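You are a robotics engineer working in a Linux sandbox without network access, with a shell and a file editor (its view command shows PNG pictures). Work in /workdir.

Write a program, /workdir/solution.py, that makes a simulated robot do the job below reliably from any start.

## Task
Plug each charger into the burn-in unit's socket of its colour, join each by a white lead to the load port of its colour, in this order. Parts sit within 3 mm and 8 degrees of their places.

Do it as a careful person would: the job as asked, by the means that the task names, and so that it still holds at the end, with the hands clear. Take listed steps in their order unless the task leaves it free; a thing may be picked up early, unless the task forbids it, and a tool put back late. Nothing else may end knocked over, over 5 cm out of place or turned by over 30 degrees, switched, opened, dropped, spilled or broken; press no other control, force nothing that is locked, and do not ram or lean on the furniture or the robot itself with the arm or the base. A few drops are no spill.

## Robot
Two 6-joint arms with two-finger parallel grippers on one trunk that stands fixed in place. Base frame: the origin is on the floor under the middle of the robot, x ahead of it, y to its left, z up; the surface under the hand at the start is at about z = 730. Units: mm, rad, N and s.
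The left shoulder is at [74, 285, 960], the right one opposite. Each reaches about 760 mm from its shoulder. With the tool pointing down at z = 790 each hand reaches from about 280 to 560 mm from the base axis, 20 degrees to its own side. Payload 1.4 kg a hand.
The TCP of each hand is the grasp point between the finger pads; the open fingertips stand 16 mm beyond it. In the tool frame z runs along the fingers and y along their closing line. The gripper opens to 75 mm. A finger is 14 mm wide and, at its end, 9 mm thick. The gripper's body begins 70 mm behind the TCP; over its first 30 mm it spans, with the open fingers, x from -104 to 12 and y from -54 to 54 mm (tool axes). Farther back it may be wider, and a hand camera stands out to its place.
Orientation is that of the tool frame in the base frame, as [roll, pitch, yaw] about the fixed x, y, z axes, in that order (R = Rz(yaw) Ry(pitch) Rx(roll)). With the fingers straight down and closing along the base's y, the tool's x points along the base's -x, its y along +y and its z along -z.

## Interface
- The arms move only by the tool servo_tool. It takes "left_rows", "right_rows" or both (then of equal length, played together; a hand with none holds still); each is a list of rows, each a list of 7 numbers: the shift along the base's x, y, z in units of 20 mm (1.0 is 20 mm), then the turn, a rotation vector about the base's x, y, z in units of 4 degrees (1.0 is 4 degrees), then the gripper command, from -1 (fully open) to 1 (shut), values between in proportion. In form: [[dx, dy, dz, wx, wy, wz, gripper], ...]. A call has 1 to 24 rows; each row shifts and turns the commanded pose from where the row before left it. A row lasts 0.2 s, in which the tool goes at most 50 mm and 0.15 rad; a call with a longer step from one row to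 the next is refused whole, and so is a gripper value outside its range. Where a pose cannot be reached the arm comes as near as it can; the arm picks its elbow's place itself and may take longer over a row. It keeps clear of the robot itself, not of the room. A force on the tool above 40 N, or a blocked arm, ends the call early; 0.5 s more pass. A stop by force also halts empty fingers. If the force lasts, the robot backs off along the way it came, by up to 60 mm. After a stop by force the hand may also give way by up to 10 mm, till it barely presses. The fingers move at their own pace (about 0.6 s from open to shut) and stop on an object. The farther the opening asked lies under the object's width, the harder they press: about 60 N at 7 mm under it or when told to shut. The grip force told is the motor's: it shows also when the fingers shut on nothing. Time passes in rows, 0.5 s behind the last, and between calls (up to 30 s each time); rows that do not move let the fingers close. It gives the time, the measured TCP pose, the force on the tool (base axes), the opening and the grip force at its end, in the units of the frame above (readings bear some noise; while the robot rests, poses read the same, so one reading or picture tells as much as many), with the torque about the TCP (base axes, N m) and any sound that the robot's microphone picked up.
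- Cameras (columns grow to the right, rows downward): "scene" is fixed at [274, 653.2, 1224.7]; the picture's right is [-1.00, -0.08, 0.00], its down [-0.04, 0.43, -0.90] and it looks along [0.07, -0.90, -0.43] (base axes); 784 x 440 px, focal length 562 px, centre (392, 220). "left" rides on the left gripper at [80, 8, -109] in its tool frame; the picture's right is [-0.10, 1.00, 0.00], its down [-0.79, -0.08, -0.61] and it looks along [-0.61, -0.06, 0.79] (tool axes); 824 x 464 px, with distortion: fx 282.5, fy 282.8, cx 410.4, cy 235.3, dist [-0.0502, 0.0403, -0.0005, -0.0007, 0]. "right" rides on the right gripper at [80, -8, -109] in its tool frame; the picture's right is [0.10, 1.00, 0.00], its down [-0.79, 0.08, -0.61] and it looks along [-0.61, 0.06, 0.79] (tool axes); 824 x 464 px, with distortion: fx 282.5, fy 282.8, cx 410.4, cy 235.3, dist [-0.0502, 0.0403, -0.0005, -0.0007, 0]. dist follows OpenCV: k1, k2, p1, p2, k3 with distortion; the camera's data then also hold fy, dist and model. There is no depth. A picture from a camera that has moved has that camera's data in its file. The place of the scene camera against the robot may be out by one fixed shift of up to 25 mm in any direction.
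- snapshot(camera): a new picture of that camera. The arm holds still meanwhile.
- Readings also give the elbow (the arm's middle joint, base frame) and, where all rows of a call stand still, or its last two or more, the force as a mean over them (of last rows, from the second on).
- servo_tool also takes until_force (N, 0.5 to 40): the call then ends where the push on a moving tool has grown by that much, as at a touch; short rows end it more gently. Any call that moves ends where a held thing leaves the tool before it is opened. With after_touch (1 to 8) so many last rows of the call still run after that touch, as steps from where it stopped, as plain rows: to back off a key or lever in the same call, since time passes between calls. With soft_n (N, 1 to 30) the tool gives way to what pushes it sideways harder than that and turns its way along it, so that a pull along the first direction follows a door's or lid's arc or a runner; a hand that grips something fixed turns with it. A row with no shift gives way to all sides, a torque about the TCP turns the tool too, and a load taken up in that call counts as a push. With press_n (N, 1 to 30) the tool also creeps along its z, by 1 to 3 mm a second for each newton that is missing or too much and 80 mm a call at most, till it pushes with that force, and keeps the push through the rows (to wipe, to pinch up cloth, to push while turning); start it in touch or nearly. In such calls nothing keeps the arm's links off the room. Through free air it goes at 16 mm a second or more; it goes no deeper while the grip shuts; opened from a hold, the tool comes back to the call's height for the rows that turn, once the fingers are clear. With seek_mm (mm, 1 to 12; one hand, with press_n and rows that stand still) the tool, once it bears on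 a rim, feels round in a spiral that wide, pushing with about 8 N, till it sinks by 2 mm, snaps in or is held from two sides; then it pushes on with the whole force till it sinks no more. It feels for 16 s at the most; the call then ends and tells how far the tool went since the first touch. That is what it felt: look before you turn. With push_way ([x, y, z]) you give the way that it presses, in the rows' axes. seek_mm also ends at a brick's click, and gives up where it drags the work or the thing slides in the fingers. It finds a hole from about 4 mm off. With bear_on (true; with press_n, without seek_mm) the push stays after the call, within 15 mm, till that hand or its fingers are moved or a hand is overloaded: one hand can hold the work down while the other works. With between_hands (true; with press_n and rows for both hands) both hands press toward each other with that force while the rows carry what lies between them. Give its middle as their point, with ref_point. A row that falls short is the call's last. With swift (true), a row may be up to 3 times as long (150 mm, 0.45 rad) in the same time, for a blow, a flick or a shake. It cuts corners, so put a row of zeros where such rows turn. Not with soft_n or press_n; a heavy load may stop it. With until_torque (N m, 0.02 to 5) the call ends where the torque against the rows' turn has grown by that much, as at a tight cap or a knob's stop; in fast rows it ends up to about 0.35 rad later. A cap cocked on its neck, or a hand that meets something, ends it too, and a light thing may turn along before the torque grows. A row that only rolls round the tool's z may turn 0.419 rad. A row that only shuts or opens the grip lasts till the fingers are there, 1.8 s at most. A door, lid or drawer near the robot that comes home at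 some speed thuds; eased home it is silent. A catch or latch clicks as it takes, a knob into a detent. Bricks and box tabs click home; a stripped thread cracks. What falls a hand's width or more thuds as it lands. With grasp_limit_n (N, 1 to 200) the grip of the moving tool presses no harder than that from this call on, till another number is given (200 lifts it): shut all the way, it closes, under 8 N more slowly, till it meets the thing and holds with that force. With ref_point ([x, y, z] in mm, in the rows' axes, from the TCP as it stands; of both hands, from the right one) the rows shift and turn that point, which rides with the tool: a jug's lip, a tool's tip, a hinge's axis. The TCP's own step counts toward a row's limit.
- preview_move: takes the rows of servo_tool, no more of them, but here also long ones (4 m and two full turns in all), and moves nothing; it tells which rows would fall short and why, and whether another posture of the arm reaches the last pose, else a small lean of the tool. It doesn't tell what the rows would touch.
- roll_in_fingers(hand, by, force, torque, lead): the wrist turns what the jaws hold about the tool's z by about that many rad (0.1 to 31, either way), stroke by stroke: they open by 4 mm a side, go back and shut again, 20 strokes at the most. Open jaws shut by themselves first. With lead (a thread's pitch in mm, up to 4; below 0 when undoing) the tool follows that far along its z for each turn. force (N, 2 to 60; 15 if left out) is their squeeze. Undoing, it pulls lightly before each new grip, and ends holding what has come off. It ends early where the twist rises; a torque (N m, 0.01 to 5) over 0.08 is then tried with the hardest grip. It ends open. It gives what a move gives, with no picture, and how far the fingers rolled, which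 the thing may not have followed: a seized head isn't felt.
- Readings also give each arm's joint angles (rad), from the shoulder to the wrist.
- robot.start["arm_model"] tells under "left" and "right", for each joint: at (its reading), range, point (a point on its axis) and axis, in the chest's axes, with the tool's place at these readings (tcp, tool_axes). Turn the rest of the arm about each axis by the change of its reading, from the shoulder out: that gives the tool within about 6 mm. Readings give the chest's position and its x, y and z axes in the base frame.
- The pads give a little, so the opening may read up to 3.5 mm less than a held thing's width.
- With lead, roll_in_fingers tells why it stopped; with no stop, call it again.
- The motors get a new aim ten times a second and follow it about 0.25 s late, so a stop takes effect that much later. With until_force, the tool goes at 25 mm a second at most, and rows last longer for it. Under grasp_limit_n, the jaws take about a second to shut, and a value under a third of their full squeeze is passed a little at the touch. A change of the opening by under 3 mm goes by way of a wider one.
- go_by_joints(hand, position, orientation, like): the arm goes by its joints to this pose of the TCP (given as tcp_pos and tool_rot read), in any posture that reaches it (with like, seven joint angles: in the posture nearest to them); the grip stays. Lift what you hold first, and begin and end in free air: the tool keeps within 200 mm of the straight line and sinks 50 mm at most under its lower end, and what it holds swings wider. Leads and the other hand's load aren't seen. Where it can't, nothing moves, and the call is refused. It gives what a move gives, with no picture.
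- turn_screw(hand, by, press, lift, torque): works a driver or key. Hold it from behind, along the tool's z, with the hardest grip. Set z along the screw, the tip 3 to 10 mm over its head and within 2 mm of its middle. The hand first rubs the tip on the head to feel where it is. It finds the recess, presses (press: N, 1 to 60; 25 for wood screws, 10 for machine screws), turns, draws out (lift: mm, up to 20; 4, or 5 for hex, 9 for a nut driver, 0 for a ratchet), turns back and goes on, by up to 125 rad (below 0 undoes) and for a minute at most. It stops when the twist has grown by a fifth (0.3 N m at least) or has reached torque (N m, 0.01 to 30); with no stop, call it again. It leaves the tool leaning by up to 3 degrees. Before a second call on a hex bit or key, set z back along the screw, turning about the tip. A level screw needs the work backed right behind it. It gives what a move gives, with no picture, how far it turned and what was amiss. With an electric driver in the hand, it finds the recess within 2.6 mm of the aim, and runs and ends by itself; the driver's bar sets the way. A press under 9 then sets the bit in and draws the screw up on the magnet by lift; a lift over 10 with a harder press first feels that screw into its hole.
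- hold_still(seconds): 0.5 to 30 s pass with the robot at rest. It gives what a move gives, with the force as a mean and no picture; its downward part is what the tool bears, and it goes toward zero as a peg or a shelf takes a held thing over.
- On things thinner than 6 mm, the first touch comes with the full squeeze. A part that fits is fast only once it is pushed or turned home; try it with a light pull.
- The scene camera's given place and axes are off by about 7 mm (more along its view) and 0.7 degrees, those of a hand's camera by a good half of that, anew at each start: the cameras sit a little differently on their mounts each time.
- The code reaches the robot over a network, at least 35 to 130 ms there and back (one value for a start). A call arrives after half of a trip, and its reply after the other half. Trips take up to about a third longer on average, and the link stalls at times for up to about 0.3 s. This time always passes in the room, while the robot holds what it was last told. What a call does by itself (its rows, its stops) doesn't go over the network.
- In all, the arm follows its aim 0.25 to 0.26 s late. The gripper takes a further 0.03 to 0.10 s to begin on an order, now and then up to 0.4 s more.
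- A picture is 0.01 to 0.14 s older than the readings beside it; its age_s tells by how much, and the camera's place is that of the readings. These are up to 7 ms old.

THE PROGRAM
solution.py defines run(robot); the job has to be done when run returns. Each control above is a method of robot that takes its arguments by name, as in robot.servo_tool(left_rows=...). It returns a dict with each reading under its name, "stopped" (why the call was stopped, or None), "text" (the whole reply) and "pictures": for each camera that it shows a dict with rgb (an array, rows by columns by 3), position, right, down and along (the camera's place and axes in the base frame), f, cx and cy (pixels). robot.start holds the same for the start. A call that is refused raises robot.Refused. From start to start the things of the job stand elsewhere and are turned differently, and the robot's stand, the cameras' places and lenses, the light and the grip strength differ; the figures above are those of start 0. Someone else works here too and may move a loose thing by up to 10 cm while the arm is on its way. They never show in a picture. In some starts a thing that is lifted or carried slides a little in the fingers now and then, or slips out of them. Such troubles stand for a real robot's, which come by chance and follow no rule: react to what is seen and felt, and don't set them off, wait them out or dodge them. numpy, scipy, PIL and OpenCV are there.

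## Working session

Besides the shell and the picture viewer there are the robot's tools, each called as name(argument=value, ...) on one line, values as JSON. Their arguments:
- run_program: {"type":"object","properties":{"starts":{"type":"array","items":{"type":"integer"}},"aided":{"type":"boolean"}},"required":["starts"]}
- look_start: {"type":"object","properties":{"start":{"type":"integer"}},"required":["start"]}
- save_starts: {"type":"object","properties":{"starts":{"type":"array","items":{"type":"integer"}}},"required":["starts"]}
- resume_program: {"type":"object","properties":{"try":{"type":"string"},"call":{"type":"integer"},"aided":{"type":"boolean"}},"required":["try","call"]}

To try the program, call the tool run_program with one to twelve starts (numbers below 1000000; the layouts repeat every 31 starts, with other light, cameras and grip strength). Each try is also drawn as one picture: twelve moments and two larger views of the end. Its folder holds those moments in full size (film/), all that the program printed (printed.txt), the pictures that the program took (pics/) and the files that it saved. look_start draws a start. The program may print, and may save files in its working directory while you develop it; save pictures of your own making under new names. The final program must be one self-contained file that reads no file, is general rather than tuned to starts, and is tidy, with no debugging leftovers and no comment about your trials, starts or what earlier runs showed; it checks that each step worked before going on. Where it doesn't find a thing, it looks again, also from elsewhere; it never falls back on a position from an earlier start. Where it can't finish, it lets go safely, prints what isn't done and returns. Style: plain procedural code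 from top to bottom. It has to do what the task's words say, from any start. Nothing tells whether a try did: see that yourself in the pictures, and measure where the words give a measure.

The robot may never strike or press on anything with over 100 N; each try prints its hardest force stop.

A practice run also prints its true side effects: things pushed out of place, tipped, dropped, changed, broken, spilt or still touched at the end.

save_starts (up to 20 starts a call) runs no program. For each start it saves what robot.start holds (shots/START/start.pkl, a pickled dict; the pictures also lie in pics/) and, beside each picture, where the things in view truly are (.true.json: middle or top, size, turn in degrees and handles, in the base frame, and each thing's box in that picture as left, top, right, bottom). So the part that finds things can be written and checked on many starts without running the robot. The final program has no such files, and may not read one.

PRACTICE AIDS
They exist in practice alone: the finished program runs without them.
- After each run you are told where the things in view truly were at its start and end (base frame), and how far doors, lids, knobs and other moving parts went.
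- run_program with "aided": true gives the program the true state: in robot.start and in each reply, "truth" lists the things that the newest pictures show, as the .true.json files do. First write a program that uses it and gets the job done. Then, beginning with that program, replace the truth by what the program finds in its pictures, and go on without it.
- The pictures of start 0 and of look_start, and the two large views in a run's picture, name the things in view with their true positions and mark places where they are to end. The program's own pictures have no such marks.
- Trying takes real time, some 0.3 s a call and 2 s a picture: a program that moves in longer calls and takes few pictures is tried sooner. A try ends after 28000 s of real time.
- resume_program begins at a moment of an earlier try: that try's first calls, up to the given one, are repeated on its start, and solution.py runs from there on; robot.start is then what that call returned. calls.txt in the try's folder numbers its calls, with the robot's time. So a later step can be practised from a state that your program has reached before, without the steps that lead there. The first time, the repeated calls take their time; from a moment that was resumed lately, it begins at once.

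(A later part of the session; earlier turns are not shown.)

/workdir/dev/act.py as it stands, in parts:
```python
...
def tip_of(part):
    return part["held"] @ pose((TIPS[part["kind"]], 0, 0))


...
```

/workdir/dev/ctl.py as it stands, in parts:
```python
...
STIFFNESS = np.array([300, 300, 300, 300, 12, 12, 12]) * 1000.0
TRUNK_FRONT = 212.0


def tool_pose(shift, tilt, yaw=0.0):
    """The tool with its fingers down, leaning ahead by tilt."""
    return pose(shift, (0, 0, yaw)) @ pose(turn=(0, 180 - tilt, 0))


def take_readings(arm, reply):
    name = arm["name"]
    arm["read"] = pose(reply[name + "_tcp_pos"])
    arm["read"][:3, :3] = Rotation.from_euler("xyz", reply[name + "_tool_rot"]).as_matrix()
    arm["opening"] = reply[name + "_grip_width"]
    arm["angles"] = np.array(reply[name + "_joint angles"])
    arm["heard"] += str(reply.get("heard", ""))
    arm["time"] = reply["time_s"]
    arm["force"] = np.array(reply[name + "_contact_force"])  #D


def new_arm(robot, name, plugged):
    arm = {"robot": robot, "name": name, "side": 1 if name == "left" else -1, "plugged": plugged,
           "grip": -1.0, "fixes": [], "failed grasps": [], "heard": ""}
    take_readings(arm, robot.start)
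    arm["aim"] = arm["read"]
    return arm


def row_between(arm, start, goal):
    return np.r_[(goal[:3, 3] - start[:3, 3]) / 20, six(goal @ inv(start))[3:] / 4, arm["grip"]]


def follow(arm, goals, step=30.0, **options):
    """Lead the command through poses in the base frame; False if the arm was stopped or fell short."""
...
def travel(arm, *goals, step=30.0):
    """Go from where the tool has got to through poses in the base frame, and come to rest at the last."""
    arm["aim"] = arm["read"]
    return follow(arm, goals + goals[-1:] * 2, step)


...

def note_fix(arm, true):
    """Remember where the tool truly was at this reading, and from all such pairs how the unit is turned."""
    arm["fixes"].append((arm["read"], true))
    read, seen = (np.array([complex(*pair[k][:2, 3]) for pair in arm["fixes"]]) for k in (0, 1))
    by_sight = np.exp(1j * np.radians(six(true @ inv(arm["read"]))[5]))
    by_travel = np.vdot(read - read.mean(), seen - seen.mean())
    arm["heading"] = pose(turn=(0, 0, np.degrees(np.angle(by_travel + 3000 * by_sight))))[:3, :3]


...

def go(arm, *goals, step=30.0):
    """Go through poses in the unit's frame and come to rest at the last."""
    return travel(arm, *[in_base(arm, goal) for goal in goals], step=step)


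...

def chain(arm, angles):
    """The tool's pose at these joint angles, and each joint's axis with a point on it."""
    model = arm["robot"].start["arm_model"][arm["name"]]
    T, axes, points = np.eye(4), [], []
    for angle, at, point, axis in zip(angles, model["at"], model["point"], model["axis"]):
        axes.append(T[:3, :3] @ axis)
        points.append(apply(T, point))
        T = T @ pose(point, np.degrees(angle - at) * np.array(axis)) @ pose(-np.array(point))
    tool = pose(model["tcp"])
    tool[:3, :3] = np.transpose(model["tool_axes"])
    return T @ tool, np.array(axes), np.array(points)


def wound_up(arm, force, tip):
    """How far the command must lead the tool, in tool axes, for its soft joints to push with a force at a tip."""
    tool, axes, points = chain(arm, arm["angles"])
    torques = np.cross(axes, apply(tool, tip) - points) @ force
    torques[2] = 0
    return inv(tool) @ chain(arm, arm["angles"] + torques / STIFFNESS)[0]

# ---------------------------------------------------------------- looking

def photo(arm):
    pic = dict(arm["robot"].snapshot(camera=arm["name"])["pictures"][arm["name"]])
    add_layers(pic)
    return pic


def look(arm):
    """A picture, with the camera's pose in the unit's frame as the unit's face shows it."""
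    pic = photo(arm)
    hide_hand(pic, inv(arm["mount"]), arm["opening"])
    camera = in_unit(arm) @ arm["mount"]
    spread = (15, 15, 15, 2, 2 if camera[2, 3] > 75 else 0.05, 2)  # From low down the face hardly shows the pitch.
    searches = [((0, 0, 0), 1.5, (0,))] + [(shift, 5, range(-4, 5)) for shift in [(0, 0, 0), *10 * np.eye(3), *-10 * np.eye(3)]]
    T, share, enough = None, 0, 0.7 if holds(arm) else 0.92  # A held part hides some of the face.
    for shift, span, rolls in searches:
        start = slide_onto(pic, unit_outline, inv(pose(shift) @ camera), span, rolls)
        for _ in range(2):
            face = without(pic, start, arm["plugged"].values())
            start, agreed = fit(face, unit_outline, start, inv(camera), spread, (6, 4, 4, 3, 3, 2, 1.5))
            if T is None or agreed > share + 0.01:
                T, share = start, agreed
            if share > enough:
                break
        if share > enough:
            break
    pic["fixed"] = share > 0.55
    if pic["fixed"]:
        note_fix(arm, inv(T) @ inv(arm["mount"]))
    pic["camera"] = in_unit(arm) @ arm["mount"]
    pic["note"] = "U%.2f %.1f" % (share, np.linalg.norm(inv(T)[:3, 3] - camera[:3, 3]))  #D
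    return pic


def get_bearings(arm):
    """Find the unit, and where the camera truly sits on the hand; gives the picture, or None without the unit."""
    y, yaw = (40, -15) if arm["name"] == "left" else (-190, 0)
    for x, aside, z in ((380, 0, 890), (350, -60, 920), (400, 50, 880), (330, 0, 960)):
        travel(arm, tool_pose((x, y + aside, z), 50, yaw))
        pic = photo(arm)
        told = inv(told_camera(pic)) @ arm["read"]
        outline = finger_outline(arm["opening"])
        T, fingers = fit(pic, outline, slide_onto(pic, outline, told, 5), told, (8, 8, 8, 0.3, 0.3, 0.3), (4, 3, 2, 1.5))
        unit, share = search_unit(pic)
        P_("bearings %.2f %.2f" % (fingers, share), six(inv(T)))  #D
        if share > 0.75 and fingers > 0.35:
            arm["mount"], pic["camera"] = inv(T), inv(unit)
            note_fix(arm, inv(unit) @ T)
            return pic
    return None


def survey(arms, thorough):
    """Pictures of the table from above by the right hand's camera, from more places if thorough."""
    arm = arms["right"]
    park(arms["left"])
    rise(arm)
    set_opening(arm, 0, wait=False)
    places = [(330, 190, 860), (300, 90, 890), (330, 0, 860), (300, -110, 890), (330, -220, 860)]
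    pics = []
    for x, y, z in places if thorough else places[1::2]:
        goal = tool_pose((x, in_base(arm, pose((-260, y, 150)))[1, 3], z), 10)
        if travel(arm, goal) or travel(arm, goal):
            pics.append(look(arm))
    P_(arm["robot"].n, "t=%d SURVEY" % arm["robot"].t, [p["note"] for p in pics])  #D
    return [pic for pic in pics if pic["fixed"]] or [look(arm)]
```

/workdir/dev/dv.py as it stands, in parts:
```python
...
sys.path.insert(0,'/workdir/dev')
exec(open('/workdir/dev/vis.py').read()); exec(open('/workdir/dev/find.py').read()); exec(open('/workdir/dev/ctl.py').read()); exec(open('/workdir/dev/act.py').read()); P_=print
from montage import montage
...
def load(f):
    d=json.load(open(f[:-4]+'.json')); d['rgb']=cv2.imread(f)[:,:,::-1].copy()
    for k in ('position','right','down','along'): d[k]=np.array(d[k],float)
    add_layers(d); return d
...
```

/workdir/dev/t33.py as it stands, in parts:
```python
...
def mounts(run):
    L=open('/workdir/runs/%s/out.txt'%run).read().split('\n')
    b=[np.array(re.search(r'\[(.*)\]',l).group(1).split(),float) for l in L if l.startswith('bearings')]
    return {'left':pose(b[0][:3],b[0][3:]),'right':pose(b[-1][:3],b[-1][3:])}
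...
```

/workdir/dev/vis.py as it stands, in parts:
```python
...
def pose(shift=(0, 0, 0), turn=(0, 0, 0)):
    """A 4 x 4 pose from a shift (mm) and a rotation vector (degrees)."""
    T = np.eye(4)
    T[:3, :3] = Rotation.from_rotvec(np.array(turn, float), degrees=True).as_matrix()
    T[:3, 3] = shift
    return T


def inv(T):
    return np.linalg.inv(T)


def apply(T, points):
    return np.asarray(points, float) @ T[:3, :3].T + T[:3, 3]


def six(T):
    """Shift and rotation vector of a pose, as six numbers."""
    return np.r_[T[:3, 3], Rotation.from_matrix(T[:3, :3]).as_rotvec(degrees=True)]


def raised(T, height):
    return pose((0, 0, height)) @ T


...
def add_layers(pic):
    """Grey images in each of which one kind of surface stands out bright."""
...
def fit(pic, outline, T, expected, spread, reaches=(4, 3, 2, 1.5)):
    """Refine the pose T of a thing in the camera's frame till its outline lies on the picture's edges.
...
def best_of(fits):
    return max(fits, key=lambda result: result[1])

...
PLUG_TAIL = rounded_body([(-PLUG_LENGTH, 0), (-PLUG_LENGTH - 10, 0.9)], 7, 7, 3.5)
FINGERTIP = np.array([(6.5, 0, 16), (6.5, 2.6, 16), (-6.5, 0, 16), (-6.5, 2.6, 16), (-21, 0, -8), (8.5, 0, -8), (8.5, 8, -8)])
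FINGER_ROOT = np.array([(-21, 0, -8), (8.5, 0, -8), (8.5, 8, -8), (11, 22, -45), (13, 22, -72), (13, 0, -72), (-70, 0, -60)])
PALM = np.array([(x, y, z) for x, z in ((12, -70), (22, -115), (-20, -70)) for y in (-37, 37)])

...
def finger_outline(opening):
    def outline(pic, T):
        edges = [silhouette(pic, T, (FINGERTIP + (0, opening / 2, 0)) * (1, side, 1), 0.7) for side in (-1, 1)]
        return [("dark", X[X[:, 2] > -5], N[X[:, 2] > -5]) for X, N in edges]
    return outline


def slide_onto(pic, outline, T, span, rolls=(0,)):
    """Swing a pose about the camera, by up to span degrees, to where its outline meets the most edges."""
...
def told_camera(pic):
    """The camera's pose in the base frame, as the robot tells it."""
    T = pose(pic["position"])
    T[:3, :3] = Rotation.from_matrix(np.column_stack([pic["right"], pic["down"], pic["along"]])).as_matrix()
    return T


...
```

```bash
cd /workdir && python - <<'EOF'
import re
v=open('dev/vis.py').read()
v=v.replace('''def raised(T, height):''','''def difference(A, B):
    """The shift and the turn, in the outer frame's axes, that bring pose B onto pose A."""
    return np.r_[A[:3, 3] - B[:3, 3], six(A @ inv(B))[3:]]


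def moved(T, by):
    return pose(T[:3, 3] + by[:3], by[3:]) @ pose(-T[:3, 3]) @ T


def raised(T, height):''')
v=v.replace('''FINGERTIP = np.array([(6.5, 0, 16), (6.5, 2.6, 16), (-6.5, 0, 16), (-6.5, 2.6, 16), (-21, 0, -8), (8.5, 0, -8), (8.5, 8, -8)])
FINGER_ROOT = np.array([(-21, 0, -8), (8.5, 0, -8), (8.5, 8, -8), (11, 22, -45), (13, 22, -72), (13, 0, -72), (-70, 0, -60)])''',
'''FINGERTIP = np.array([(6, 0, 16), (6, 2.6, 16), (-6, 0, 16), (-6, 2.6, 16), (-25, 0, -8), (7.5, 0, -8), (7.5, 6, -8)])
FINGER_ROOT = np.array([(-25, 0, -8), (7.5, 0, -8), (7.5, 8, -8), (10, 22, -45), (12, 22, -72), (12, 0, -72), (-71, 0, -60)])''')
v=v.replace('''for x, z in ((12, -70), (22, -115), (-20, -70))''','''for x, z in ((11, -70), (21, -115), (-20, -70))''')
open('dev/vis.py','w').write(v)

c=open('dev/ctl.py').read()
c=c.replace('''TRUNK_FRONT = 212.0
''','''TRUNK_FRONT = 212.0
ERROR_SPREAD = np.array([1000, 1000, 1000, 0.3, 0.3, 2, 0.7, 0.7, 0.001, 1.5, 5, 5, 5])
FIX_SPREAD = np.array([2, 2, 2, 0.4, 0.4, 0.4])
''')
c=c.replace('''"grip": -1.0, "fixes": [], "failed grasps": [], "heard": ""}''','''"grip": -1.0, "fixes": [], "errors": np.zeros(13), "failed grasps": [], "heard": ""}''')
c=c.replace('''    return np.r_[(goal[:3, 3] - start[:3, 3]) / 20, six(goal @ inv(start))[3:] / 4, arm["grip"]]''','''    return np.r_[difference(goal, start) / (20, 20, 20, 4, 4, 4), arm["grip"]]''')
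a=c.index('def note_fix'); b=c.index('def go(')
c=c[:a]+'''def chain(arm, angles):
    """The tool's pose at these joint angles, and how it shifts and turns for a degree of each joint."""
    model = arm["robot"].start["arm_model"][arm["name"]]
    T, axes, points = np.eye(4), [], []
    for angle, at, point, axis in zip(angles, model["at"], model["point"], model["axis"]):
        axes.append(T[:3, :3] @ axis)
        points.append(apply(T, point))
        T = T @ pose(point, (angle - np.degrees(at)) * np.array(axis)) @ pose(-np.array(point))
    tool = pose(model["tcp"])
    tool[:3, :3] = np.transpose(model["tool_axes"])
    tool, axes[2] = T @ tool, np.zeros(3)  # The third of the seven joints that are told doesn't move.
    return tool, np.hstack([np.radians(np.cross(axes, tool[:3, 3] - points)), axes]).T


def to_unit(arm):
    """The learnt pose of the readings' frame in the unit's."""
    return pose(arm["errors"][:3], arm["errors"][3:6])


def skew(arm, angles):
    """How the learnt offsets of the joints set the tool off from its reading, in its own axes."""
    return inv(chain(arm, angles)[0]) @ chain(arm, angles + arm["errors"][6:])[0]


def learn_errors(arm):
    """Refine the unit's place and the joints' offsets so that they explain the fixes."""
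    for robust in (0, 0, 1, 1) if len(arm["fixes"]) < 3 else (1, 1):
        weights, pull = np.diag(ERROR_SPREAD ** -2), -arm["errors"] / ERROR_SPREAD ** 2
        for angles, read, true in arm["fixes"]:
            T = to_unit(arm) @ read @ skew(arm, angles)
            turns = np.vstack([np.radians(np.cross(np.eye(3), T[:3, 3] - arm["errors"][:3])).T, np.eye(3)])
            J = np.hstack([np.eye(6, 3), turns, chain(arm, angles + arm["errors"][6:])[1]]) / FIX_SPREAD[:, None]
            miss = difference(true, T) / FIX_SPREAD
            trust = 1 / (1 + robust * miss @ miss / 12)
            weights, pull = weights + trust * J.T @ J, pull + trust * J.T @ miss
        arm["errors"] = arm["errors"] + np.linalg.solve(weights, pull)


def note_fix(arm, true, sure):
    """Note where the tool truly is in the unit's frame; a sure fix at a new posture is also learnt from."""
    if sure and all(np.abs(arm["angles"] - fix[0]).max() > 7 for fix in arm["fixes"]):
        arm["fixes"].append((arm["angles"], arm["read"], true))
        learn_errors(arm)
    arm["miss"] = difference(true, to_unit(arm) @ arm["read"] @ skew(arm, arm["angles"]))


def in_unit(arm):
    """Where the tool truly is in the unit's frame."""
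    return moved(to_unit(arm) @ arm["read"] @ skew(arm, arm["angles"]), arm["miss"])


def in_base(arm, T):
    """The reading at which the tool truly stands at a pose in the unit's frame."""
    goal, angles, scale = inv(to_unit(arm)) @ moved(T, -arm["miss"]), arm["angles"], np.repeat((1, 4), 3)
    shift = chain(arm, angles)[0] @ inv(arm["read"])
    for _ in range(8):
        tool, J = chain(arm, angles + arm["errors"][6:])
        J, miss = J * scale[:, None], difference(shift @ goal, tool) * scale
        step = np.linalg.solve(J.T @ J + 0.1 * np.eye(7), J.T @ miss)
        angles = angles + step / max(1, np.abs(step).max() / 25)
    return goal @ inv(skew(arm, angles))


'''+c[b:]
a=c.index('def chain(arm, angles):\n    """The tool\'s pose at these joint angles, and each'); b=c.index('# ---------------------------------------------------------------- looking')
c=c[:a]+'''def wound_up(arm, force, tip):
    """How far the command must lead the tool, in tool axes, for its soft joints to push with a force at a tip."""
    tool, J = chain(arm, arm["angles"])
    torques = np.degrees(J[:3].T @ force) + J[3:].T @ np.cross(tool[:3, :3] @ tip, force)
    return inv(tool) @ chain(arm, arm["angles"] + np.degrees(torques / STIFFNESS))[0]

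'''+c[b:]
c=c.replace('''arm["angles"] = np.array(reply[name + "_joint angles"])''','''arm["angles"] = np.degrees(reply[name + "_joint angles"])''')
c=c.replace('''        note_fix(arm, inv(T) @ inv(arm["mount"]))''','''        note_fix(arm, inv(T) @ inv(arm["mount"]), share > 0.8)''')
c=c.replace('''        T, fingers = fit(pic, outline, slide_onto(pic, outline, told, 5), told, (8, 8, 8, 0.3, 0.3, 0.3), (4, 3, 2, 1.5))
''','''        starts = [slide_onto(pic, outline, pose((0, 0, farther)) @ told, 5) for farther in range(-12, 13, 4)]
        T, fingers = best_of(fit(pic, outline, start, told, (8, 8, 8, 0.3, 0.3, 0.3), (4, 3, 2, 1.5, 1.5)) for start in starts)
''')
c=c.replace("fingers > 0.35","fingers > 0.65").replace("note_fix(arm, inv(unit) @ T)","note_fix(arm, inv(unit) @ T, True)")
c=c.replace('''in_base(arm, pose((-260, y, 150)))[1, 3]''','''in_base(arm, tool_pose((-260, y, 150), 10))[1, 3]''')
open('dev/ctl.py','w').write(c)
EOF
grep -n "heading\"\]\|in_base(\|\"angles\"" dev/act.py dev/ctl.py | cut -c1-210; cat dev/o1.txt
cat > dev/t42.py <<'EOF'
exec(open('/workdir/dev/dv.py').read())
np.set_printoptions(precision=1)
class RB: pass
import time
for run in sys.argv[1:]:
    model,D=pickle.load(open('/workdir/dev/fix_%s.pkl'%run,'rb')); rb=RB(); rb.start={'arm_model':model}
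    for name in ('right','left'):
        arm={'robot':rb,'name':name,'fixes':[],'errors':np.zeros(13)}; E=[];O=[];B=[];N=[]; t0=time.time(); last=None
        for d in D:
            if d['name']!=name or d['share']<0.55: continue
            if arm['fixes']: B.append(difference(in_base(arm,d['true']),d['read']))
            arm['angles'],arm['read']=np.degrees(d['angles']),d['read']
            if arm['fixes'] and np.abs(arm['angles']-last).max()>7:
                E.append(difference(d['true']@d['mount'],in_unit(arm)@d['mount'])); O.append(difference(d['true']@d['mount'],d['pred']@d['mount'])); N.append(d['n'])
            last=arm['angles']; note_fix(arm,d['true'],d['share']>0.8)
            assert np.abs(difference(in_base(arm,d['true']),d['read'])).max()<0.05, difference(in_base(arm,d['true']),d['read'])
        if len(E)<3: continue
        E,O,B=map(np.array,(E,O,B)); rms=lambda e:np.sqrt((e**2).mean(0))
        print(run,name,len(arm['fixes']),'err',arm['errors'],'t %.1f'%(time.time()-t0)); print('  old',rms(O),np.abs(O).max(0),'\n  new',rms(E),np.abs(E).max(0),'in_base',rms(B),[n for n,e in zip(N,E) if np.linalg.norm(e[:3])>7])
EOF
python dev/t42.py 017_start14 017_start13
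```

```text
dev/act.py:201:    ahead, tip = arm["heading"][0], tip_of(part)[:3, 3]
dev/act.py:202:    follow(arm, [pose(arm["heading"].T @ (x, y, z)) @ goal @ wound_up(arm, force * ahead, tip) for x, y, z, force in steps])
dev/act.py:206:    return pose(-arm["heading"].T @ error) @ goal
dev/act.py:211:    side = 7 * np.sign(arm["angles"][0])  # The same run-up each time takes up the joints' play and friction alike.
dev/act.py:215:    arm["aim"], goal = arm["read"], in_base(arm, seat @ inv(tip_of(part)))
dev/act.py:316:    least_x = TRUNK_FRONT + 180 - in_base(arms["right"], np.eye(4))[0, 3]
dev/act.py:322:    across = in_base(arms["right"], seat)[1, 3]
dev/ctl.py:20:    arm["angles"] = np.degrees(reply[name + "_joint angles"])
dev/ctl.py:112:    if sure and all(np.abs(arm["angles"] - fix[0]).max() > 7 for fix in arm["fixes"]):
dev/ctl.py:113:        arm["fixes"].append((arm["angles"], arm["read"], true))
dev/ctl.py:115:    arm["miss"] = difference(true, to_unit(arm) @ arm["read"] @ skew(arm, arm["angles"]))
dev/ctl.py:120:    return moved(to_unit(arm) @ arm["read"] @ skew(arm, arm["angles"]), arm["miss"])
dev/ctl.py:123:def in_base(arm, T):
dev/ctl.py:125:    goal, angles, scale = inv(to_unit(arm)) @ moved(T, -arm["miss"]), arm["angles"], np.repeat((1, 4), 3)
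dev/ctl.py:137:    return travel(arm, *[in_base(arm, goal) for goal in goals], step=step)
dev/ctl.py:146:    poses = [arm["read"]] + [in_base(arm, goal) for goal in [*goals, *spare]]
dev/ctl.py:173:    arm["aim"], goal = arm["read"], in_base(arm, goal)
dev/ctl.py:180:    tool, J = chain(arm, arm["angles"])
dev/ctl.py:182:    return inv(tool) @ chain(arm, arm["angles"] + np.degrees(torques / STIFFNESS))[0]
dev/ctl.py:247:        goal = tool_pose((x, in_base(arm, tool_pose((-260, y, 150), 10))[1, 3], z), 10)
017_start14 158
017_start13 164
017_start14 right 25 err [-521.6  100.4 -742.3   -0.3   -0.3   -0.     0.    -0.5    0.     1.2    9.4   -2.3   -1.4] t 7.8
  old [ 6.7 15.   9.   3.9  0.9  0.9] [19.6 37.5 27.4  6.1  2.5  3.7] 
  new [5.5 5.  3.7 0.6 0.5 0.7] [25.  20.9 11.2  2.3  2.6  3.7] in_base [4.4 3.5 2.9 0.4 0.5 0.6] [29, 31, 60, 65, 93, 95, 126, 227, 229, 257, 259, 271, 273, 275, 298, 300]
017_start14 left 11 err [-560.5  110.6 -733.1    0.2   -0.1    0.3   -0.     0.3    0.    -0.2    1.4    0.7   -3.6] t 1.3
  old [1.1 1.4 3.2 0.6 0.8 0.3] [2.4 3.3 7.6 1.  1.8 0.7] 
  new [1.  1.  1.7 0.2 0.3 0.2] [2.  1.4 3.5 0.5 0.6 0.3] in_base [1.  1.3 0.9 0.2 0.3 0.2] []
017_start13 right 45 err [-506.3  216.  -725.4    0.2   -0.8    0.3    0.     0.6    0.     0.9    0.6    1.5   -1. ] t 17.2
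  old [2.5 4.5 3.3 0.9 0.7 0.7] [ 6.9 12.4  8.1  3.1  1.9  1.5] 
  new [2.5 1.4 2.5 0.2 0.2 0.3] [7.7 4.6 6.6 0.9 0.7 1.1] in_base [2.2 1.6 2.1 0.2 0.2 0.3] [166, 200, 249, 285, 321, 363]
```

```bash
cd /workdir && python - <<'EOF'
a=open('dev/act.py').read()
a=a.replace('''    ahead, tip = arm["heading"][0], tip_of(part)[:3, 3]
    follow(arm, [pose(arm["heading"].T @ (x, y, z)) @ goal @ wound_up(arm, force * ahead, tip) for x, y, z, force in steps])''','''    axes, tip = to_unit(arm)[:3, :3], tip_of(part)[:3, 3]
    follow(arm, [pose((x, y, z) @ axes) @ goal @ wound_up(arm, force * axes[0], tip) for x, y, z, force in steps])''')
a=a.replace('''    return pose(-arm["heading"].T @ error) @ goal''','''    return pose(-np.array(error) @ to_unit(arm)[:3, :3]) @ goal''')
a=a.replace('''    least_x = TRUNK_FRONT + 180 - in_base(arms["right"], np.eye(4))[0, 3]''','''    least_x = TRUNK_FRONT + 180 - unit_place(arms)[0]''')
a=a.replace('''    across = in_base(arms["right"], seat)[1, 3]''','''    across = unit_place(arms)[1] + seat[1, 3]''')
open('dev/act.py','w').write(a)
c=open('dev/ctl.py').read()
c=c.replace('''def go(arm, *goals''','''def unit_place(arms):
    """Where the middle of the unit's face is in the base frame."""
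    return in_base(arms["right"], tool_pose((0, 0, 0), 40))[:2, 3]


def go(arm, *goals''')
c=c.replace('''    places = [(330, 190, 860), (300, 90, 890), (330, 0, 860), (300, -110, 890), (330, -220, 860)]''','''    places = [(330, 190, 130), (300, 90, 160), (330, 0, 130), (300, -110, 160), (330, -220, 130)]''')
c=c.replace('''        goal = tool_pose((x, in_base(arm, tool_pose((-260, y, 150), 10))[1, 3], z), 10)
        if travel(arm, goal) or travel(arm, goal):''','''        goal = tool_pose((x - unit_place(arms)[0], y, z), 10)
        if go(arm, goal) or go(arm, goal):''')
open('dev/ctl.py','w').write(c)
EOF
cat > dev/t36.py <<'EOF'
exec(open('/workdir/dev/dv.py').read())
np.set_printoptions(precision=1)
C=pickle.load(open('/workdir/dev/calib.pkl','rb'))
M={}
for run,h,pic,arm in C:
    add_layers(pic); told = inv(told_camera(pic)) @ arm["read"]
    outline = finger_outline(arm["opening"])
    starts = [slide_onto(pic, outline, pose((0, 0, farther)) @ told, 5) for farther in range(-12, 13, 4)]
    F=[fit(pic, outline, start, told, (8, 8, 8, 0.3, 0.3, 0.3), (4, 3, 2, 1.5, 1.5)) for start in starts]; T,q=best_of(F); M[run,h]=inv(T)
    print(run,h,np.array([f[1] for f in F])*100,six(T@inv(told))[:3],six(inv(T))[:3])
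pickle.dump(M,open('/workdir/dev/mounts.pkl','wb'))
EOF
python dev/t36.py; cat dev/o1.txt
```

```text
017_start10 left [51.9 56.2 99.3 99.7 99.3 56.  58.4] [5.3 1.6 1.5] [  82.2    3.  -109.6]
017_start10 right [97.1 96.8 96.8 96.4 42.1 49.8 51.5] [ 0.7 -2.7 -8.3] [  73.1   -7.6 -104.6]
017_start12 left [ 52.4  38.5  99.6  99.6 100.  100.  100. ] [-2.8  2.2  7.3] [  85.6   10.3 -114.1]
017_start12 right [ 42.2  51.1 100.  100.  100.  100.  100. ] [-1.7  6.7  1.8] [  86.4   -7.4 -106.8]
017_start13 left [40.6 99.3 99.3 99.  99.7 99.  99. ] [ 1.9  3.7 -0.2] [  82.5    6.4 -107. ]
017_start13 right [ 42.8  50.5  50.6 100.  100.  100.  100. ] [0.6 3.2 6. ] [  86.1   -9.  -111.8]
017_start14 left [96.8 96.8 96.8 43.8 52.3 51.6 53.7] [ 2.7 -5.2 -8.1] [  71.5    4.7 -105.3]
017_start14 right [72.1 72.3 72.3 45.2 46.3 44.9 45. ] [ 3.9 -1.7 -7.4] [  73.8  -11.2 -104.3]
017_start15 left [99.4 99.  99.4 53.3 53.2 53.7 51.9] [-0.7  1.1 -9.4] [  75.     8.5 -101.7]
017_start15 right [47.2 99.7 99.3 99.3 99.3 99.7 96.8] [-1.3 -1.2  2.5] [  80.5   -6.5 -111.8]
017_start16 left [50.2 99.3 99.7 99.7 99.3 99.3 99.7] [-1.7  5.4 -0.3] [  83.7    9.4 -106.2]
017_start16 right [51.2 99.7 99.3 99.3 99.3 99.3 99.3] [ 1.1  0.1 -0.4] [  79.8   -9.  -108.9]
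017_start17 left [98.4 98.4 98.4 51.7 51.8 48.6 48.1] [-1.4  2.8 -8. ] [  77.     8.5 -101.6]
017_start17 right [49.9 98.7 98.7 99.  98.7 99.  98.7] [-2.4  5.3 -0.6] [  84.1   -6.  -105.5]
017_start18 left [51.  96.3 96.6 96.6 96.9 51.9 52.1] [-3.4 -0.2 -1.5] [  78.3   10.3 -108.7]
017_start18 right [ 41.5  47.3  99.7 100.   99.7  99.7 100. ] [0.9 0.1 1.4] [  81.1   -8.8 -110.4]
017_start19 left [99.7 99.7 99.7 99.7 99.7 99.7 99.7] [ 1.  0. -3.] [  77.4    6.3 -107.1]
017_start19 right [98.7 98.7 99.1 51.5 52.3 50.  49.7] [ -1.7   0.3 -10.4] [  73.9   -5.8 -100.9]
017_start38 left [99.3 99.7 99.3 99.3 99.7 49.6 49.5] [ 0.9  2.4 -2.9] [  80.3    7.4 -106.3]
017_start38 right [43.  49.4 99.6 99.6 99.6 99.6 99.6] [ 1.6 -0.7  4.4] [  82.3   -9.4 -113.1]
017_start4 left [ 41.2  43.7  99.7  99.7  99.7 100.   99.7] [0.3 0.6 3. ] [  81.9    6.9 -111.6]
017_start4 right [ 51.   99.7 100.  100.  100.   51.4 100. ] [-2.6 -1.8 -4.1] [  76.5   -5.  -107.1]
017_start7 left [99.  99.  98.  99.  99.  52.8 52.3] [-3.2  3.5 -4.1] [  79.9   10.1 -104.3]
017_start7 right [38.8 98.6 99.  99.  99.3 99.  54.1] [-2.2  2.1  0. ] [  82.2   -6.  -108. ]
017_start14 158
017_start13 164
```

```bash
cd /workdir && ps aux | grep -E "python|t32" | grep -v grep; ls dev; wc -l dev/vis.py dev/find.py dev/ctl.py dev/act.py dev/rec.py; cat dev/build.sh
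```

```text
a.png
a1.png
a1narrow.png
a1wide.png
a6.png
a6narrow.png
a6wide.png
act.py
b.png
build.sh
calib.pkl
cmdlog.py
ctl.py
dv.py
ev.py
exp.py
find.py
fitparts.py
fitplugs.py
fitunit.py
fitunit2.py
fix_017_start13.pkl
fix_017_start14.pkl
kin.py
lib0.py
m.png
montage.py
mounts.pkl
o1.txt
o2.txt
old
pv.py
rec.py
replay.py
t1.py
t10.py
t11.py
t12.py
t13.py
t14.py
t15.py
t16.py
t17.py
t18.py
t19.py
t2.py
t20.py
t21.py
t22.py
t23.py
t24.py
t25.py
t26.py
t27.py
t28.py
t29.py
t3.py
t30.py
t31.py
t32.py
t33.py
t34.py
t35.py
t36.py
t37.py
t38.py
t39.py
t4.py
t40.py
t41.py
t42.py
t5.py
t6.py
t7.py
t8.py
t9.py
tv.py
unitviews.pkl
v0.py
views_005_start1.pkl
views_005_start6.pkl
vis.py
  361 dev/vis.py
  211 dev/find.py
  256 dev/ctl.py
  503 dev/act.py
   45 dev/rec.py
 1376 total
cd /workdir; cat dev/vis.py dev/find.py dev/ctl.py dev/act.py dev/rec.py $1 > solution.py; python -c "import ast;ast.parse(open('solution.py').read())"
```

```bash
cd /workdir && cat dev/vis.py
```

```text
import cv2
import numpy as np
from scipy.optimize import linear_sum_assignment
from scipy.spatial.transform import Rotation

# ---------------------------------------------------------------- poses

def pose(shift=(0, 0, 0), turn=(0, 0, 0)):
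    """A 4 x 4 pose from a shift (mm) and a rotation vector (degrees)."""
    T = np.eye(4)
    T[:3, :3] = Rotation.from_rotvec(np.array(turn, float), degrees=True).as_matrix()
    T[:3, 3] = shift
    return T


def inv(T):
    return np.linalg.inv(T)


def apply(T, points):
    return np.asarray(points, float) @ T[:3, :3].T + T[:3, 3]


def six(T):
    """Shift and rotation vector of a pose, as six numbers."""
    return np.r_[T[:3, 3], Rotation.from_matrix(T[:3, :3]).as_rotvec(degrees=True)]


def difference(A, B):
    """The shift and the turn, in the outer frame's axes, that bring pose B onto pose A."""
    return np.r_[A[:3, 3] - B[:3, 3], six(A @ inv(B))[3:]]


def moved(T, by):
    return pose(T[:3, 3] + by[:3], by[3:]) @ pose(-T[:3, 3]) @ T


def raised(T, height):
    return pose((0, 0, height)) @ T


def heading_of(T):
    return np.degrees(np.arctan2(T[1, 0], T[0, 0]))


def unit_length(v):
    return v / np.maximum(np.linalg.norm(v, axis=-1, keepdims=True), 1e-9)

# ---------------------------------------------------------------- pictures

def project(pic, points):
    """Pixels of points given in the camera's frame."""
    z = np.maximum(points[..., 2], 5.0)
    x, y = np.clip(points[..., 0] / z, -3, 3), np.clip(points[..., 1] / z, -3, 3)
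    k1, k2, p1, p2, k3 = pic["dist"]
    r2 = x * x + y * y
    radial = 1 + r2 * (k1 + r2 * (k2 + r2 * k3))
    u = x * radial + 2 * p1 * x * y + p2 * (r2 + 2 * x * x)
    v = y * radial + p1 * (r2 + 2 * y * y) + 2 * p2 * x * y
    return np.stack([pic["f"] * u + pic["cx"] - 0.5, pic["fy"] * v + pic["cy"] - 0.5], -1)


def rays(pic, pixels):
    """Directions of sight through pixels, in the camera's frame."""
    lens = np.array([[pic["f"], 0, pic["cx"] - 0.5], [0, pic["fy"], pic["cy"] - 0.5], [0, 0, 1]])
    flat = cv2.undistortPoints(np.array(pixels, float).reshape(-1, 1, 2), lens, np.array(pic["dist"], float))
    return np.c_[flat.reshape(-1, 2), np.ones(len(flat))]


def sample(image, pixels):
    """Values of an image at a two-dimensional array of pixels."""
    pixels = pixels.astype(np.float32)
    return cv2.remap(image, pixels[..., 0], pixels[..., 1], cv2.INTER_CUBIC, borderMode=cv2.BORDER_REPLICATE)


def in_view(pic, pixels):
    """Which pixels lie in the picture and aren't hidden by the hand."""
    rows, columns = pic["clear"].shape
    u, v = np.moveaxis(np.clip(np.round(pixels), 0, (columns - 1, rows - 1)).astype(int), -1, 0)
    return pic["clear"][v, u]


def add_layers(pic):
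    """Grey images in each of which one kind of surface stands out bright."""
    rgb = cv2.GaussianBlur(pic["rgb"].astype(np.float32), (0, 0), 0.6)
    r, g, b = cv2.split(rgb)
    low, high = np.minimum(np.minimum(r, g), b), np.maximum(np.maximum(r, g), b)
    mat = np.median(r[:150] / (g[:150] + 1))
    pic["light"] = np.median(high[:150]) + 1
    pic["on mat"] = (r < (mat + 1) / 2 * g) & (b < g)
    pic["layers"] = {"white": low, "off mat": 2 * np.maximum(r - mat * g, 0), "bright": high, "dark": -high,
                     "yellow": r - b, "orange": r - b, "pink": r - g, "purple": b - g, "blue": b - g}
    pic["clear"] = np.pad(np.ones(np.subtract(g.shape, 6), bool), 3)


def paint(image, pixels, value):
    cv2.fillConvexPoly(image, cv2.convexHull(np.round(pixels).astype(np.int32)), float(value))


def hide(pic, bodies):
    """Mark what convex bodies cover; their corners are in the camera's frame."""
    hidden = np.zeros(pic["clear"].shape, np.uint8)
    for corners in bodies:
        paint(hidden, project(pic, corners), 1)
    pic["clear"] = pic["clear"] & (cv2.dilate(hidden, np.ones((3, 3))) == 0)


def hide_hand(pic, tool, opening):
    fingers = [(part + (0, opening / 2, 0)) * (1, side, 1) for part in (FINGERTIP, FINGER_ROOT) for side in (-1, 1)]
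    hide(pic, [apply(tool, corners) for corners in fingers + [PALM]])

# ---------------------------------------------------------------- outlines

def rectangle(x, y, z, width, height, corner, step, hole=False):
    """Points on the straight sides of a rectangle across x, and their outward directions."""
    points, outward = [], []
    for side in (-1, 1):
        for length, along, out in ((width, (0, 1, 0), (0, 0, side * height / 2)), (height, (0, 0, 1), (0, side * width / 2, 0))):
            n = max(2, round((length - 2 * corner) / step))
            t = ((np.arange(n) + 0.5) / n - 0.5) * (length - 2 * corner)
            points.append(np.add((x, y, z), out) + np.outer(t, along))
            outward.append(np.tile(np.sign(out), (n, 1)))
    return np.vstack(points), np.vstack(outward) * (-1.0 if hole else 1.0)


def flat_edges(pic, T, points, outward):
    """Edges that are drawn on a face across x: their points and their outward directions in the picture."""
    here = project(pic, apply(T, points))
    along = project(pic, apply(T, points + 0.1 * np.cross(outward, (1, 0, 0)))) - here
    out = project(pic, apply(T, points + 0.1 * outward)) - here
    normals = unit_length(along[:, ::-1] * (1, -1))
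    return points, normals * np.sign(np.sum(normals * out, 1))[:, None]


def silhouette(pic, T, vertices, step=1.5):
    """The outline of a convex body: its points and their outward directions in the picture."""
    pixels = project(pic, apply(T, vertices))
    ring = cv2.convexHull(pixels.astype(np.float32), returnPoints=False).ravel()
    sides = np.roll(pixels[ring], -1, 0) - pixels[ring]
    lengths = np.linalg.norm(sides, axis=1)
    ends = np.cumsum(lengths)
    at = np.linspace(0, ends[-1], int(np.clip(ends[-1] / step, 12, 300)), endpoint=False)
    k = np.searchsorted(ends, at, side="right")
    rest = ((ends[k] - at) / lengths[k])[:, None]
    points = vertices[ring[k]] * rest + vertices[np.roll(ring, -1)[k]] * (1 - rest)
    return points, unit_length(sides[k][:, ::-1] * (1, -1))


def rounded_body(rings, width, height, corner):
    """Vertices of a body along x with a rounded cross-section; rings holds (x, inset)."""
    angles = np.radians(np.linspace(0, 90, 7 if corner > 4 else 4))
    vertices = []
    for x, inset in rings:
        radius = max(corner - inset, 0.0)
        y = width / 2 - inset - radius + radius * np.cos(angles)
        z = height / 2 - inset - radius + radius * np.sin(angles)
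        vertices += [np.c_[np.full(len(y), x), sy * y, sz * z] for sy in (-1, 1) for sz in (-1, 1)]
    return np.vstack(vertices)


def find_edges(pic, layer, pixels, normals, reach):
    """For each outline point: how far out the layer drops most steeply, and by how much per pixel."""
    steps = np.arange(-reach - 1, reach + 1.01, 0.5)
    profile = sample(pic["layers"][layer], pixels[:, None] + steps[:, None] * normals[:, None])
    drop = profile[:, :-2] - profile[:, 2:]
    peak = (drop[:, 1:-1] >= drop[:, :-2]) & (drop[:, 1:-1] > drop[:, 2:])
    steps = steps[2:-2]
    merit = drop[:, 1:-1] * peak * (1 - 0.5 * (steps / reach) ** 2)
    if layer in ("white", "off mat"):
        merit = merit / (profile[:, 4:] + 10)
    k = np.argmax(merit, axis=1)
    i = np.arange(len(k))
    before, top, after = drop[i, k], drop[i, k + 1], drop[i, k + 2]
    between = np.clip(0.5 * (before - after) / np.minimum(before - 2 * top + after, -1e-6), -1, 1)
    return steps[k] + 0.5 * between, top * peak[i, k] * in_view(pic, pixels)


def fit(pic, outline, T, expected, spread, reaches=(4, 3, 2, 1.5)):
    """Refine the pose T of a thing in the camera's frame till its outline lies on the picture's edges.

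    The thing is expected at a pose, give or take spread (mm and degrees, in its own axes).
    Returns the pose and the share of the outline that agrees with the picture.
    """
    nudges = [pose(v[:3], v[3:]) for v in 0.01 * np.eye(6)]
    spread = np.array(spread, float)
    for reach in reaches:
        points, normals, targets, weights, shown = [], [], [], [], 0
        for layer, X, N in outline(pic, T):
            if len(X):
                pixels = project(pic, apply(T, X))
                shift, drop = find_edges(pic, layer, pixels, N, reach)
                shown += in_view(pic, pixels).sum()
                points.append(X), normals.append(N), targets.append(pixels + shift[:, None] * N)
                weights.append(np.clip((drop - 2.5) / 6, 0, 1))
        X, N, target, weight = np.vstack(points), np.vstack(normals), np.vstack(targets), np.concatenate(weights)
        for scale in (reach / 2, reach / 4, max(reach / 6, 0.35)):
            pixels = project(pic, apply(T, X))
            miss = np.sum((target - pixels) * N, 1)
            J = np.stack([np.sum((project(pic, apply(T @ d, X)) - pixels) * N, 1) / 0.01 for d in nudges], 1)
            w = weight / (1 + (miss / scale) ** 2) ** 2
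            step = np.linalg.solve(J.T @ (J * w[:, None]) + np.diag(spread ** -2),
                                   J.T @ (w * miss) - six(inv(expected) @ T) / spread ** 2)
            T = T @ pose(step[:3], step[3:])
    return T, np.sum(weight * (np.abs(miss) < 0.7)) / max(shown, 30)


def best_of(fits):
    return max(fits, key=lambda result: result[1])

# ---------------------------------------------------------------- the things' shapes

BAY_PITCH = 104.0
LOAD_OFFSET = -48.1
PORT_HEIGHT = 26.7
UNIT_LEFT, UNIT_RIGHT, UNIT_TOP = 250, -290, 74.3
BAYS = [(2 - k) * BAY_PITCH for k in range(5)]
HUES = {"orange": 26, "yellow": 50, "blue": 218, "purple": 276, "pink": 342}
CHARGER_LENGTH = 44.1
PLUG_LENGTH = 25.0
SIZES = {"charger": (38.0, 20.0), "wide": (17.0, 11.0), "narrow": (13.0, 10.0)}
LENGTHS = {"charger": CHARGER_LENGTH, "wide": PLUG_LENGTH, "narrow": PLUG_LENGTH}
TIPS = {"charger": 16.0, "wide": 9.0, "narrow": 6.5}


def joined(pieces):
    return np.vstack([p[0] for p in pieces]), np.vstack([p[1] for p in pieces])


PLATE_EDGES = joined([edge for y in BAYS for edge in (
    rectangle(0, y, PORT_HEIGHT, 46.4, 26.5, 4.5, 4), rectangle(0, y + LOAD_OFFSET, PORT_HEIGHT, 20.5, 16.2, 3, 3),
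    rectangle(0, y - 6.35, PORT_HEIGHT, 2.7, 7.6, 1, 3, True), rectangle(0, y + 6.35, PORT_HEIGHT, 2.7, 7.6, 1, 3, True),
    rectangle(0, y + LOAD_OFFSET, PORT_HEIGHT, 9.65, 3.6, 1.2, 2, True))]
    + [(np.array([(0, y, UNIT_TOP) for y in range(-284, 250, 7)]), np.tile((0, 0, -1.0), (77, 1)))])
PANEL_EDGES = joined([rectangle(0, y - 18.1, PORT_HEIGHT + 4.15, 96.2, 52.0, 5, 6) for y in BAYS])
CHARGER_BODY = rounded_body([(0, 2), (-0.6, 0.6), (-2, 0), (3 - CHARGER_LENGTH, 0)], 39.1, 20.1, 10.05)
CHARGER_CAP = rounded_body([(3 - CHARGER_LENGTH, 1.3), (0.5 - CHARGER_LENGTH, 1.3), (-CHARGER_LENGTH, 1.8)], 39.1, 20.1, 10.05)
CHARGER_PORT = rectangle(-CHARGER_LENGTH, 0, 0, 13.0, 5.3, 0.7, 0.7, True)
PLUG_RINGS = [(0, 1.5), (-0.45, 0.45), (-1.5, 0), (1.5 - PLUG_LENGTH, 0), (0.45 - PLUG_LENGTH, 0.45), (-PLUG_LENGTH, 1.5)]
PLUG_BODIES = {kind: rounded_body(PLUG_RINGS, *SIZES[kind], 1.5) for kind in ("wide", "narrow")}
PLUG_TIPS = {"wide": rounded_body([(0, 0), (8.6, 0)], 11.8, 4.5, 0.3), "narrow": rounded_body([(0, 0), (6.4, 0)], 8.2, 2.5, 1.2)}
PLUG_TAIL = rounded_body([(-PLUG_LENGTH, 0), (-PLUG_LENGTH - 10, 0.9)], 7, 7, 3.5)
FINGERTIP = np.array([(6, 0, 16), (6, 2.6, 16), (-6, 0, 16), (-6, 2.6, 16), (-25, 0, -8), (7.5, 0, -8), (7.5, 6, -8)])
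FINGER_ROOT = np.array([(-25, 0, -8), (7.5, 0, -8), (7.5, 8, -8), (10, 22, -45), (12, 22, -72), (12, 0, -72), (-71, 0, -60)])
PALM = np.array([(x, y, z) for x, z in ((11, -70), (21, -115), (-20, -70)) for y in (-37, 37)])


def box_of(kind, margin=0.0):
    """The corners of a part's body, whose front is at x = 0."""
    y, z = np.divide(SIZES[kind], 2) + margin
    return np.array([(x, sy * y, sz * z) for x in (margin, -LENGTHS[kind] - margin) for sy in (-1, 1) for sz in (-1, 1)])


def without(pic, unit, parts):
    """The picture less what some parts cover; unit is the unit's pose in the camera's frame."""
    rest = dict(pic)
    hide(rest, [apply(unit @ part["pose"], box_of(part["kind"], 1.5)) for part in parts])
    return rest


def unit_outline(pic, T):
    return [("white", *flat_edges(pic, T, *PLATE_EDGES)), ("bright", *flat_edges(pic, T, *PANEL_EDGES))]


def charger_outline(colour):
    def outline(pic, T):
        X, N = silhouette(pic, T, CHARGER_BODY)
        body = X[:, 0] > 3.5 - CHARGER_LENGTH
        if inv(T)[0, 3] > -CHARGER_LENGTH - 10:
            return [(colour, X, N)]
        Y, M = silhouette(pic, T, CHARGER_CAP)
        cap = Y[:, 0] < 0.6 - CHARGER_LENGTH
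        return [(colour, X[body], N[body]), ("white", Y[cap], M[cap]), ("white", *flat_edges(pic, T, *CHARGER_PORT))]
    return outline


def plug_outline(kind, layer):
    def outline(pic, T):
        pieces = [silhouette(pic, T, body, 1.2) for body in (PLUG_BODIES[kind], PLUG_TIPS[kind], PLUG_TAIL)]
        pixels = [project(pic, apply(T, X)) for X, N in pieces]
        edges = []
        for k, (X, N) in enumerate(pieces):
            free = X[:, 0] > -PLUG_LENGTH - 8
            for j in {0, 1, 2} - {k}:
                outside = np.max(pixels[k] @ pieces[j][1].T - np.sum(pixels[j] * pieces[j][1], 1), axis=1)
                free &= outside > (1 if k else -0.7)
            edges.append((X[free], N[free]))
        return [(layer, *joined(edges))]
    return outline


def outline_of(thing, layer="white"):
    return charger_outline(thing["colour"]) if thing["kind"] == "charger" else plug_outline(thing["kind"], layer)


def finger_outline(opening):
    def outline(pic, T):
        edges = [silhouette(pic, T, (FINGERTIP + (0, opening / 2, 0)) * (1, side, 1), 0.7) for side in (-1, 1)]
        return [("dark", X[X[:, 2] > -5], N[X[:, 2] > -5]) for X, N in edges]
    return outline


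def slide_onto(pic, outline, T, span, rolls=(0,)):
    """Swing a pose about the camera, by up to span degrees, to where its outline meets the most edges."""
    swings = np.arange(-span, span + 0.1, 0.5)
    turns = np.array([(a, b, c) for a in swings for b in swings for c in rolls])
    score = -0.1 * np.sum(turns ** 2, 1)
    for layer, X, N in outline(pic, T):
        pixels = project(pic, apply(T, X))
        seen = in_view(pic, pixels)
        if seen.any():
            per_degree = np.array([project(pic, apply(pose(turn=axis) @ T, X[seen])) - pixels[seen] for axis in np.eye(3)])
            spots, image = pixels[seen] + np.tensordot(turns, per_degree, 1), pic["layers"][layer]
            score += np.clip(sample(image, spots - 1.6 * N[seen]) - sample(image, spots + 1.6 * N[seen]), -10, 20).sum(1)
    return pose(turn=turns[np.argmax(score)]) @ T


def told_camera(pic):
    """The camera's pose in the base frame, as the robot tells it."""
    T = pose(pic["position"])
    T[:3, :3] = Rotation.from_matrix(np.column_stack([pic["right"], pic["down"], pic["along"]])).as_matrix()
    return T


def socket_plates(pic, facing):
    """Middles, in the camera's frame, of the pale plates that show two slots."""
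    found = []
    for level in np.geomspace(30, 220, 14):
        contours, tree = cv2.findContours(np.uint8(pic["layers"]["white"] > level), cv2.RETR_CCOMP, cv2.CHAIN_APPROX_NONE)
        holes = np.bincount(tree[0][:, 3] + 1, minlength=len(contours) + 1)[1:] if contours else []
        for k in np.flatnonzero(np.equal(holes, 2)):
            sight = rays(pic, contours[k])
            hull = cv2.convexHull(np.float32(sight[:, :2]))
            area = cv2.contourArea(np.float32(sight[:, :2]))
            if area * pic["f"] ** 2 > 200 and area > 0.9 * cv2.contourArea(hull):
                m = cv2.moments(hull)
                ray = np.array([m["m10"] / m["m00"], m["m01"] / m["m00"], 1])
                place = ray * np.sqrt(1130 * abs(ray @ facing) / area)
                if all(np.linalg.norm(place - other) > 40 for other in found):
                    found.append(place)
    return found


def search_unit(pic):
    """The unit's pose in the camera's frame, found without knowing where it stands, and how well it fits."""
    ahead, left, up = told_camera(pic)[:3, :3]
    plates = sorted(socket_plates(pic, ahead), key=lambda p: -p @ left)
    best = (None, 0.0)
    for k, first in enumerate(plates):
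        for last in plates[k + 1:]:
            apart = np.linalg.norm(first - last) / BAY_PITCH
            bays = round(apart)
            y = unit_length(first - last)
            if not 1 <= bays <= 4 or abs(apart / bays - 1) > 0.12 or y @ left < 0.85:
                continue
            T = np.eye(4)
            x = unit_length(np.cross(y, up))
            T[:3, :3] = np.column_stack([x, y, np.cross(x, y)])
            for bay in BAYS[:5 - bays]:
                T[:3, 3] = first * bays / apart - T[:3, :3] @ (0, bay, PORT_HEIGHT)
                best = best_of([best, fit(pic, unit_outline, T, T, (30, 30, 30, 5, 5, 8), (5, 3, 2, 1.5))])
    return best
```

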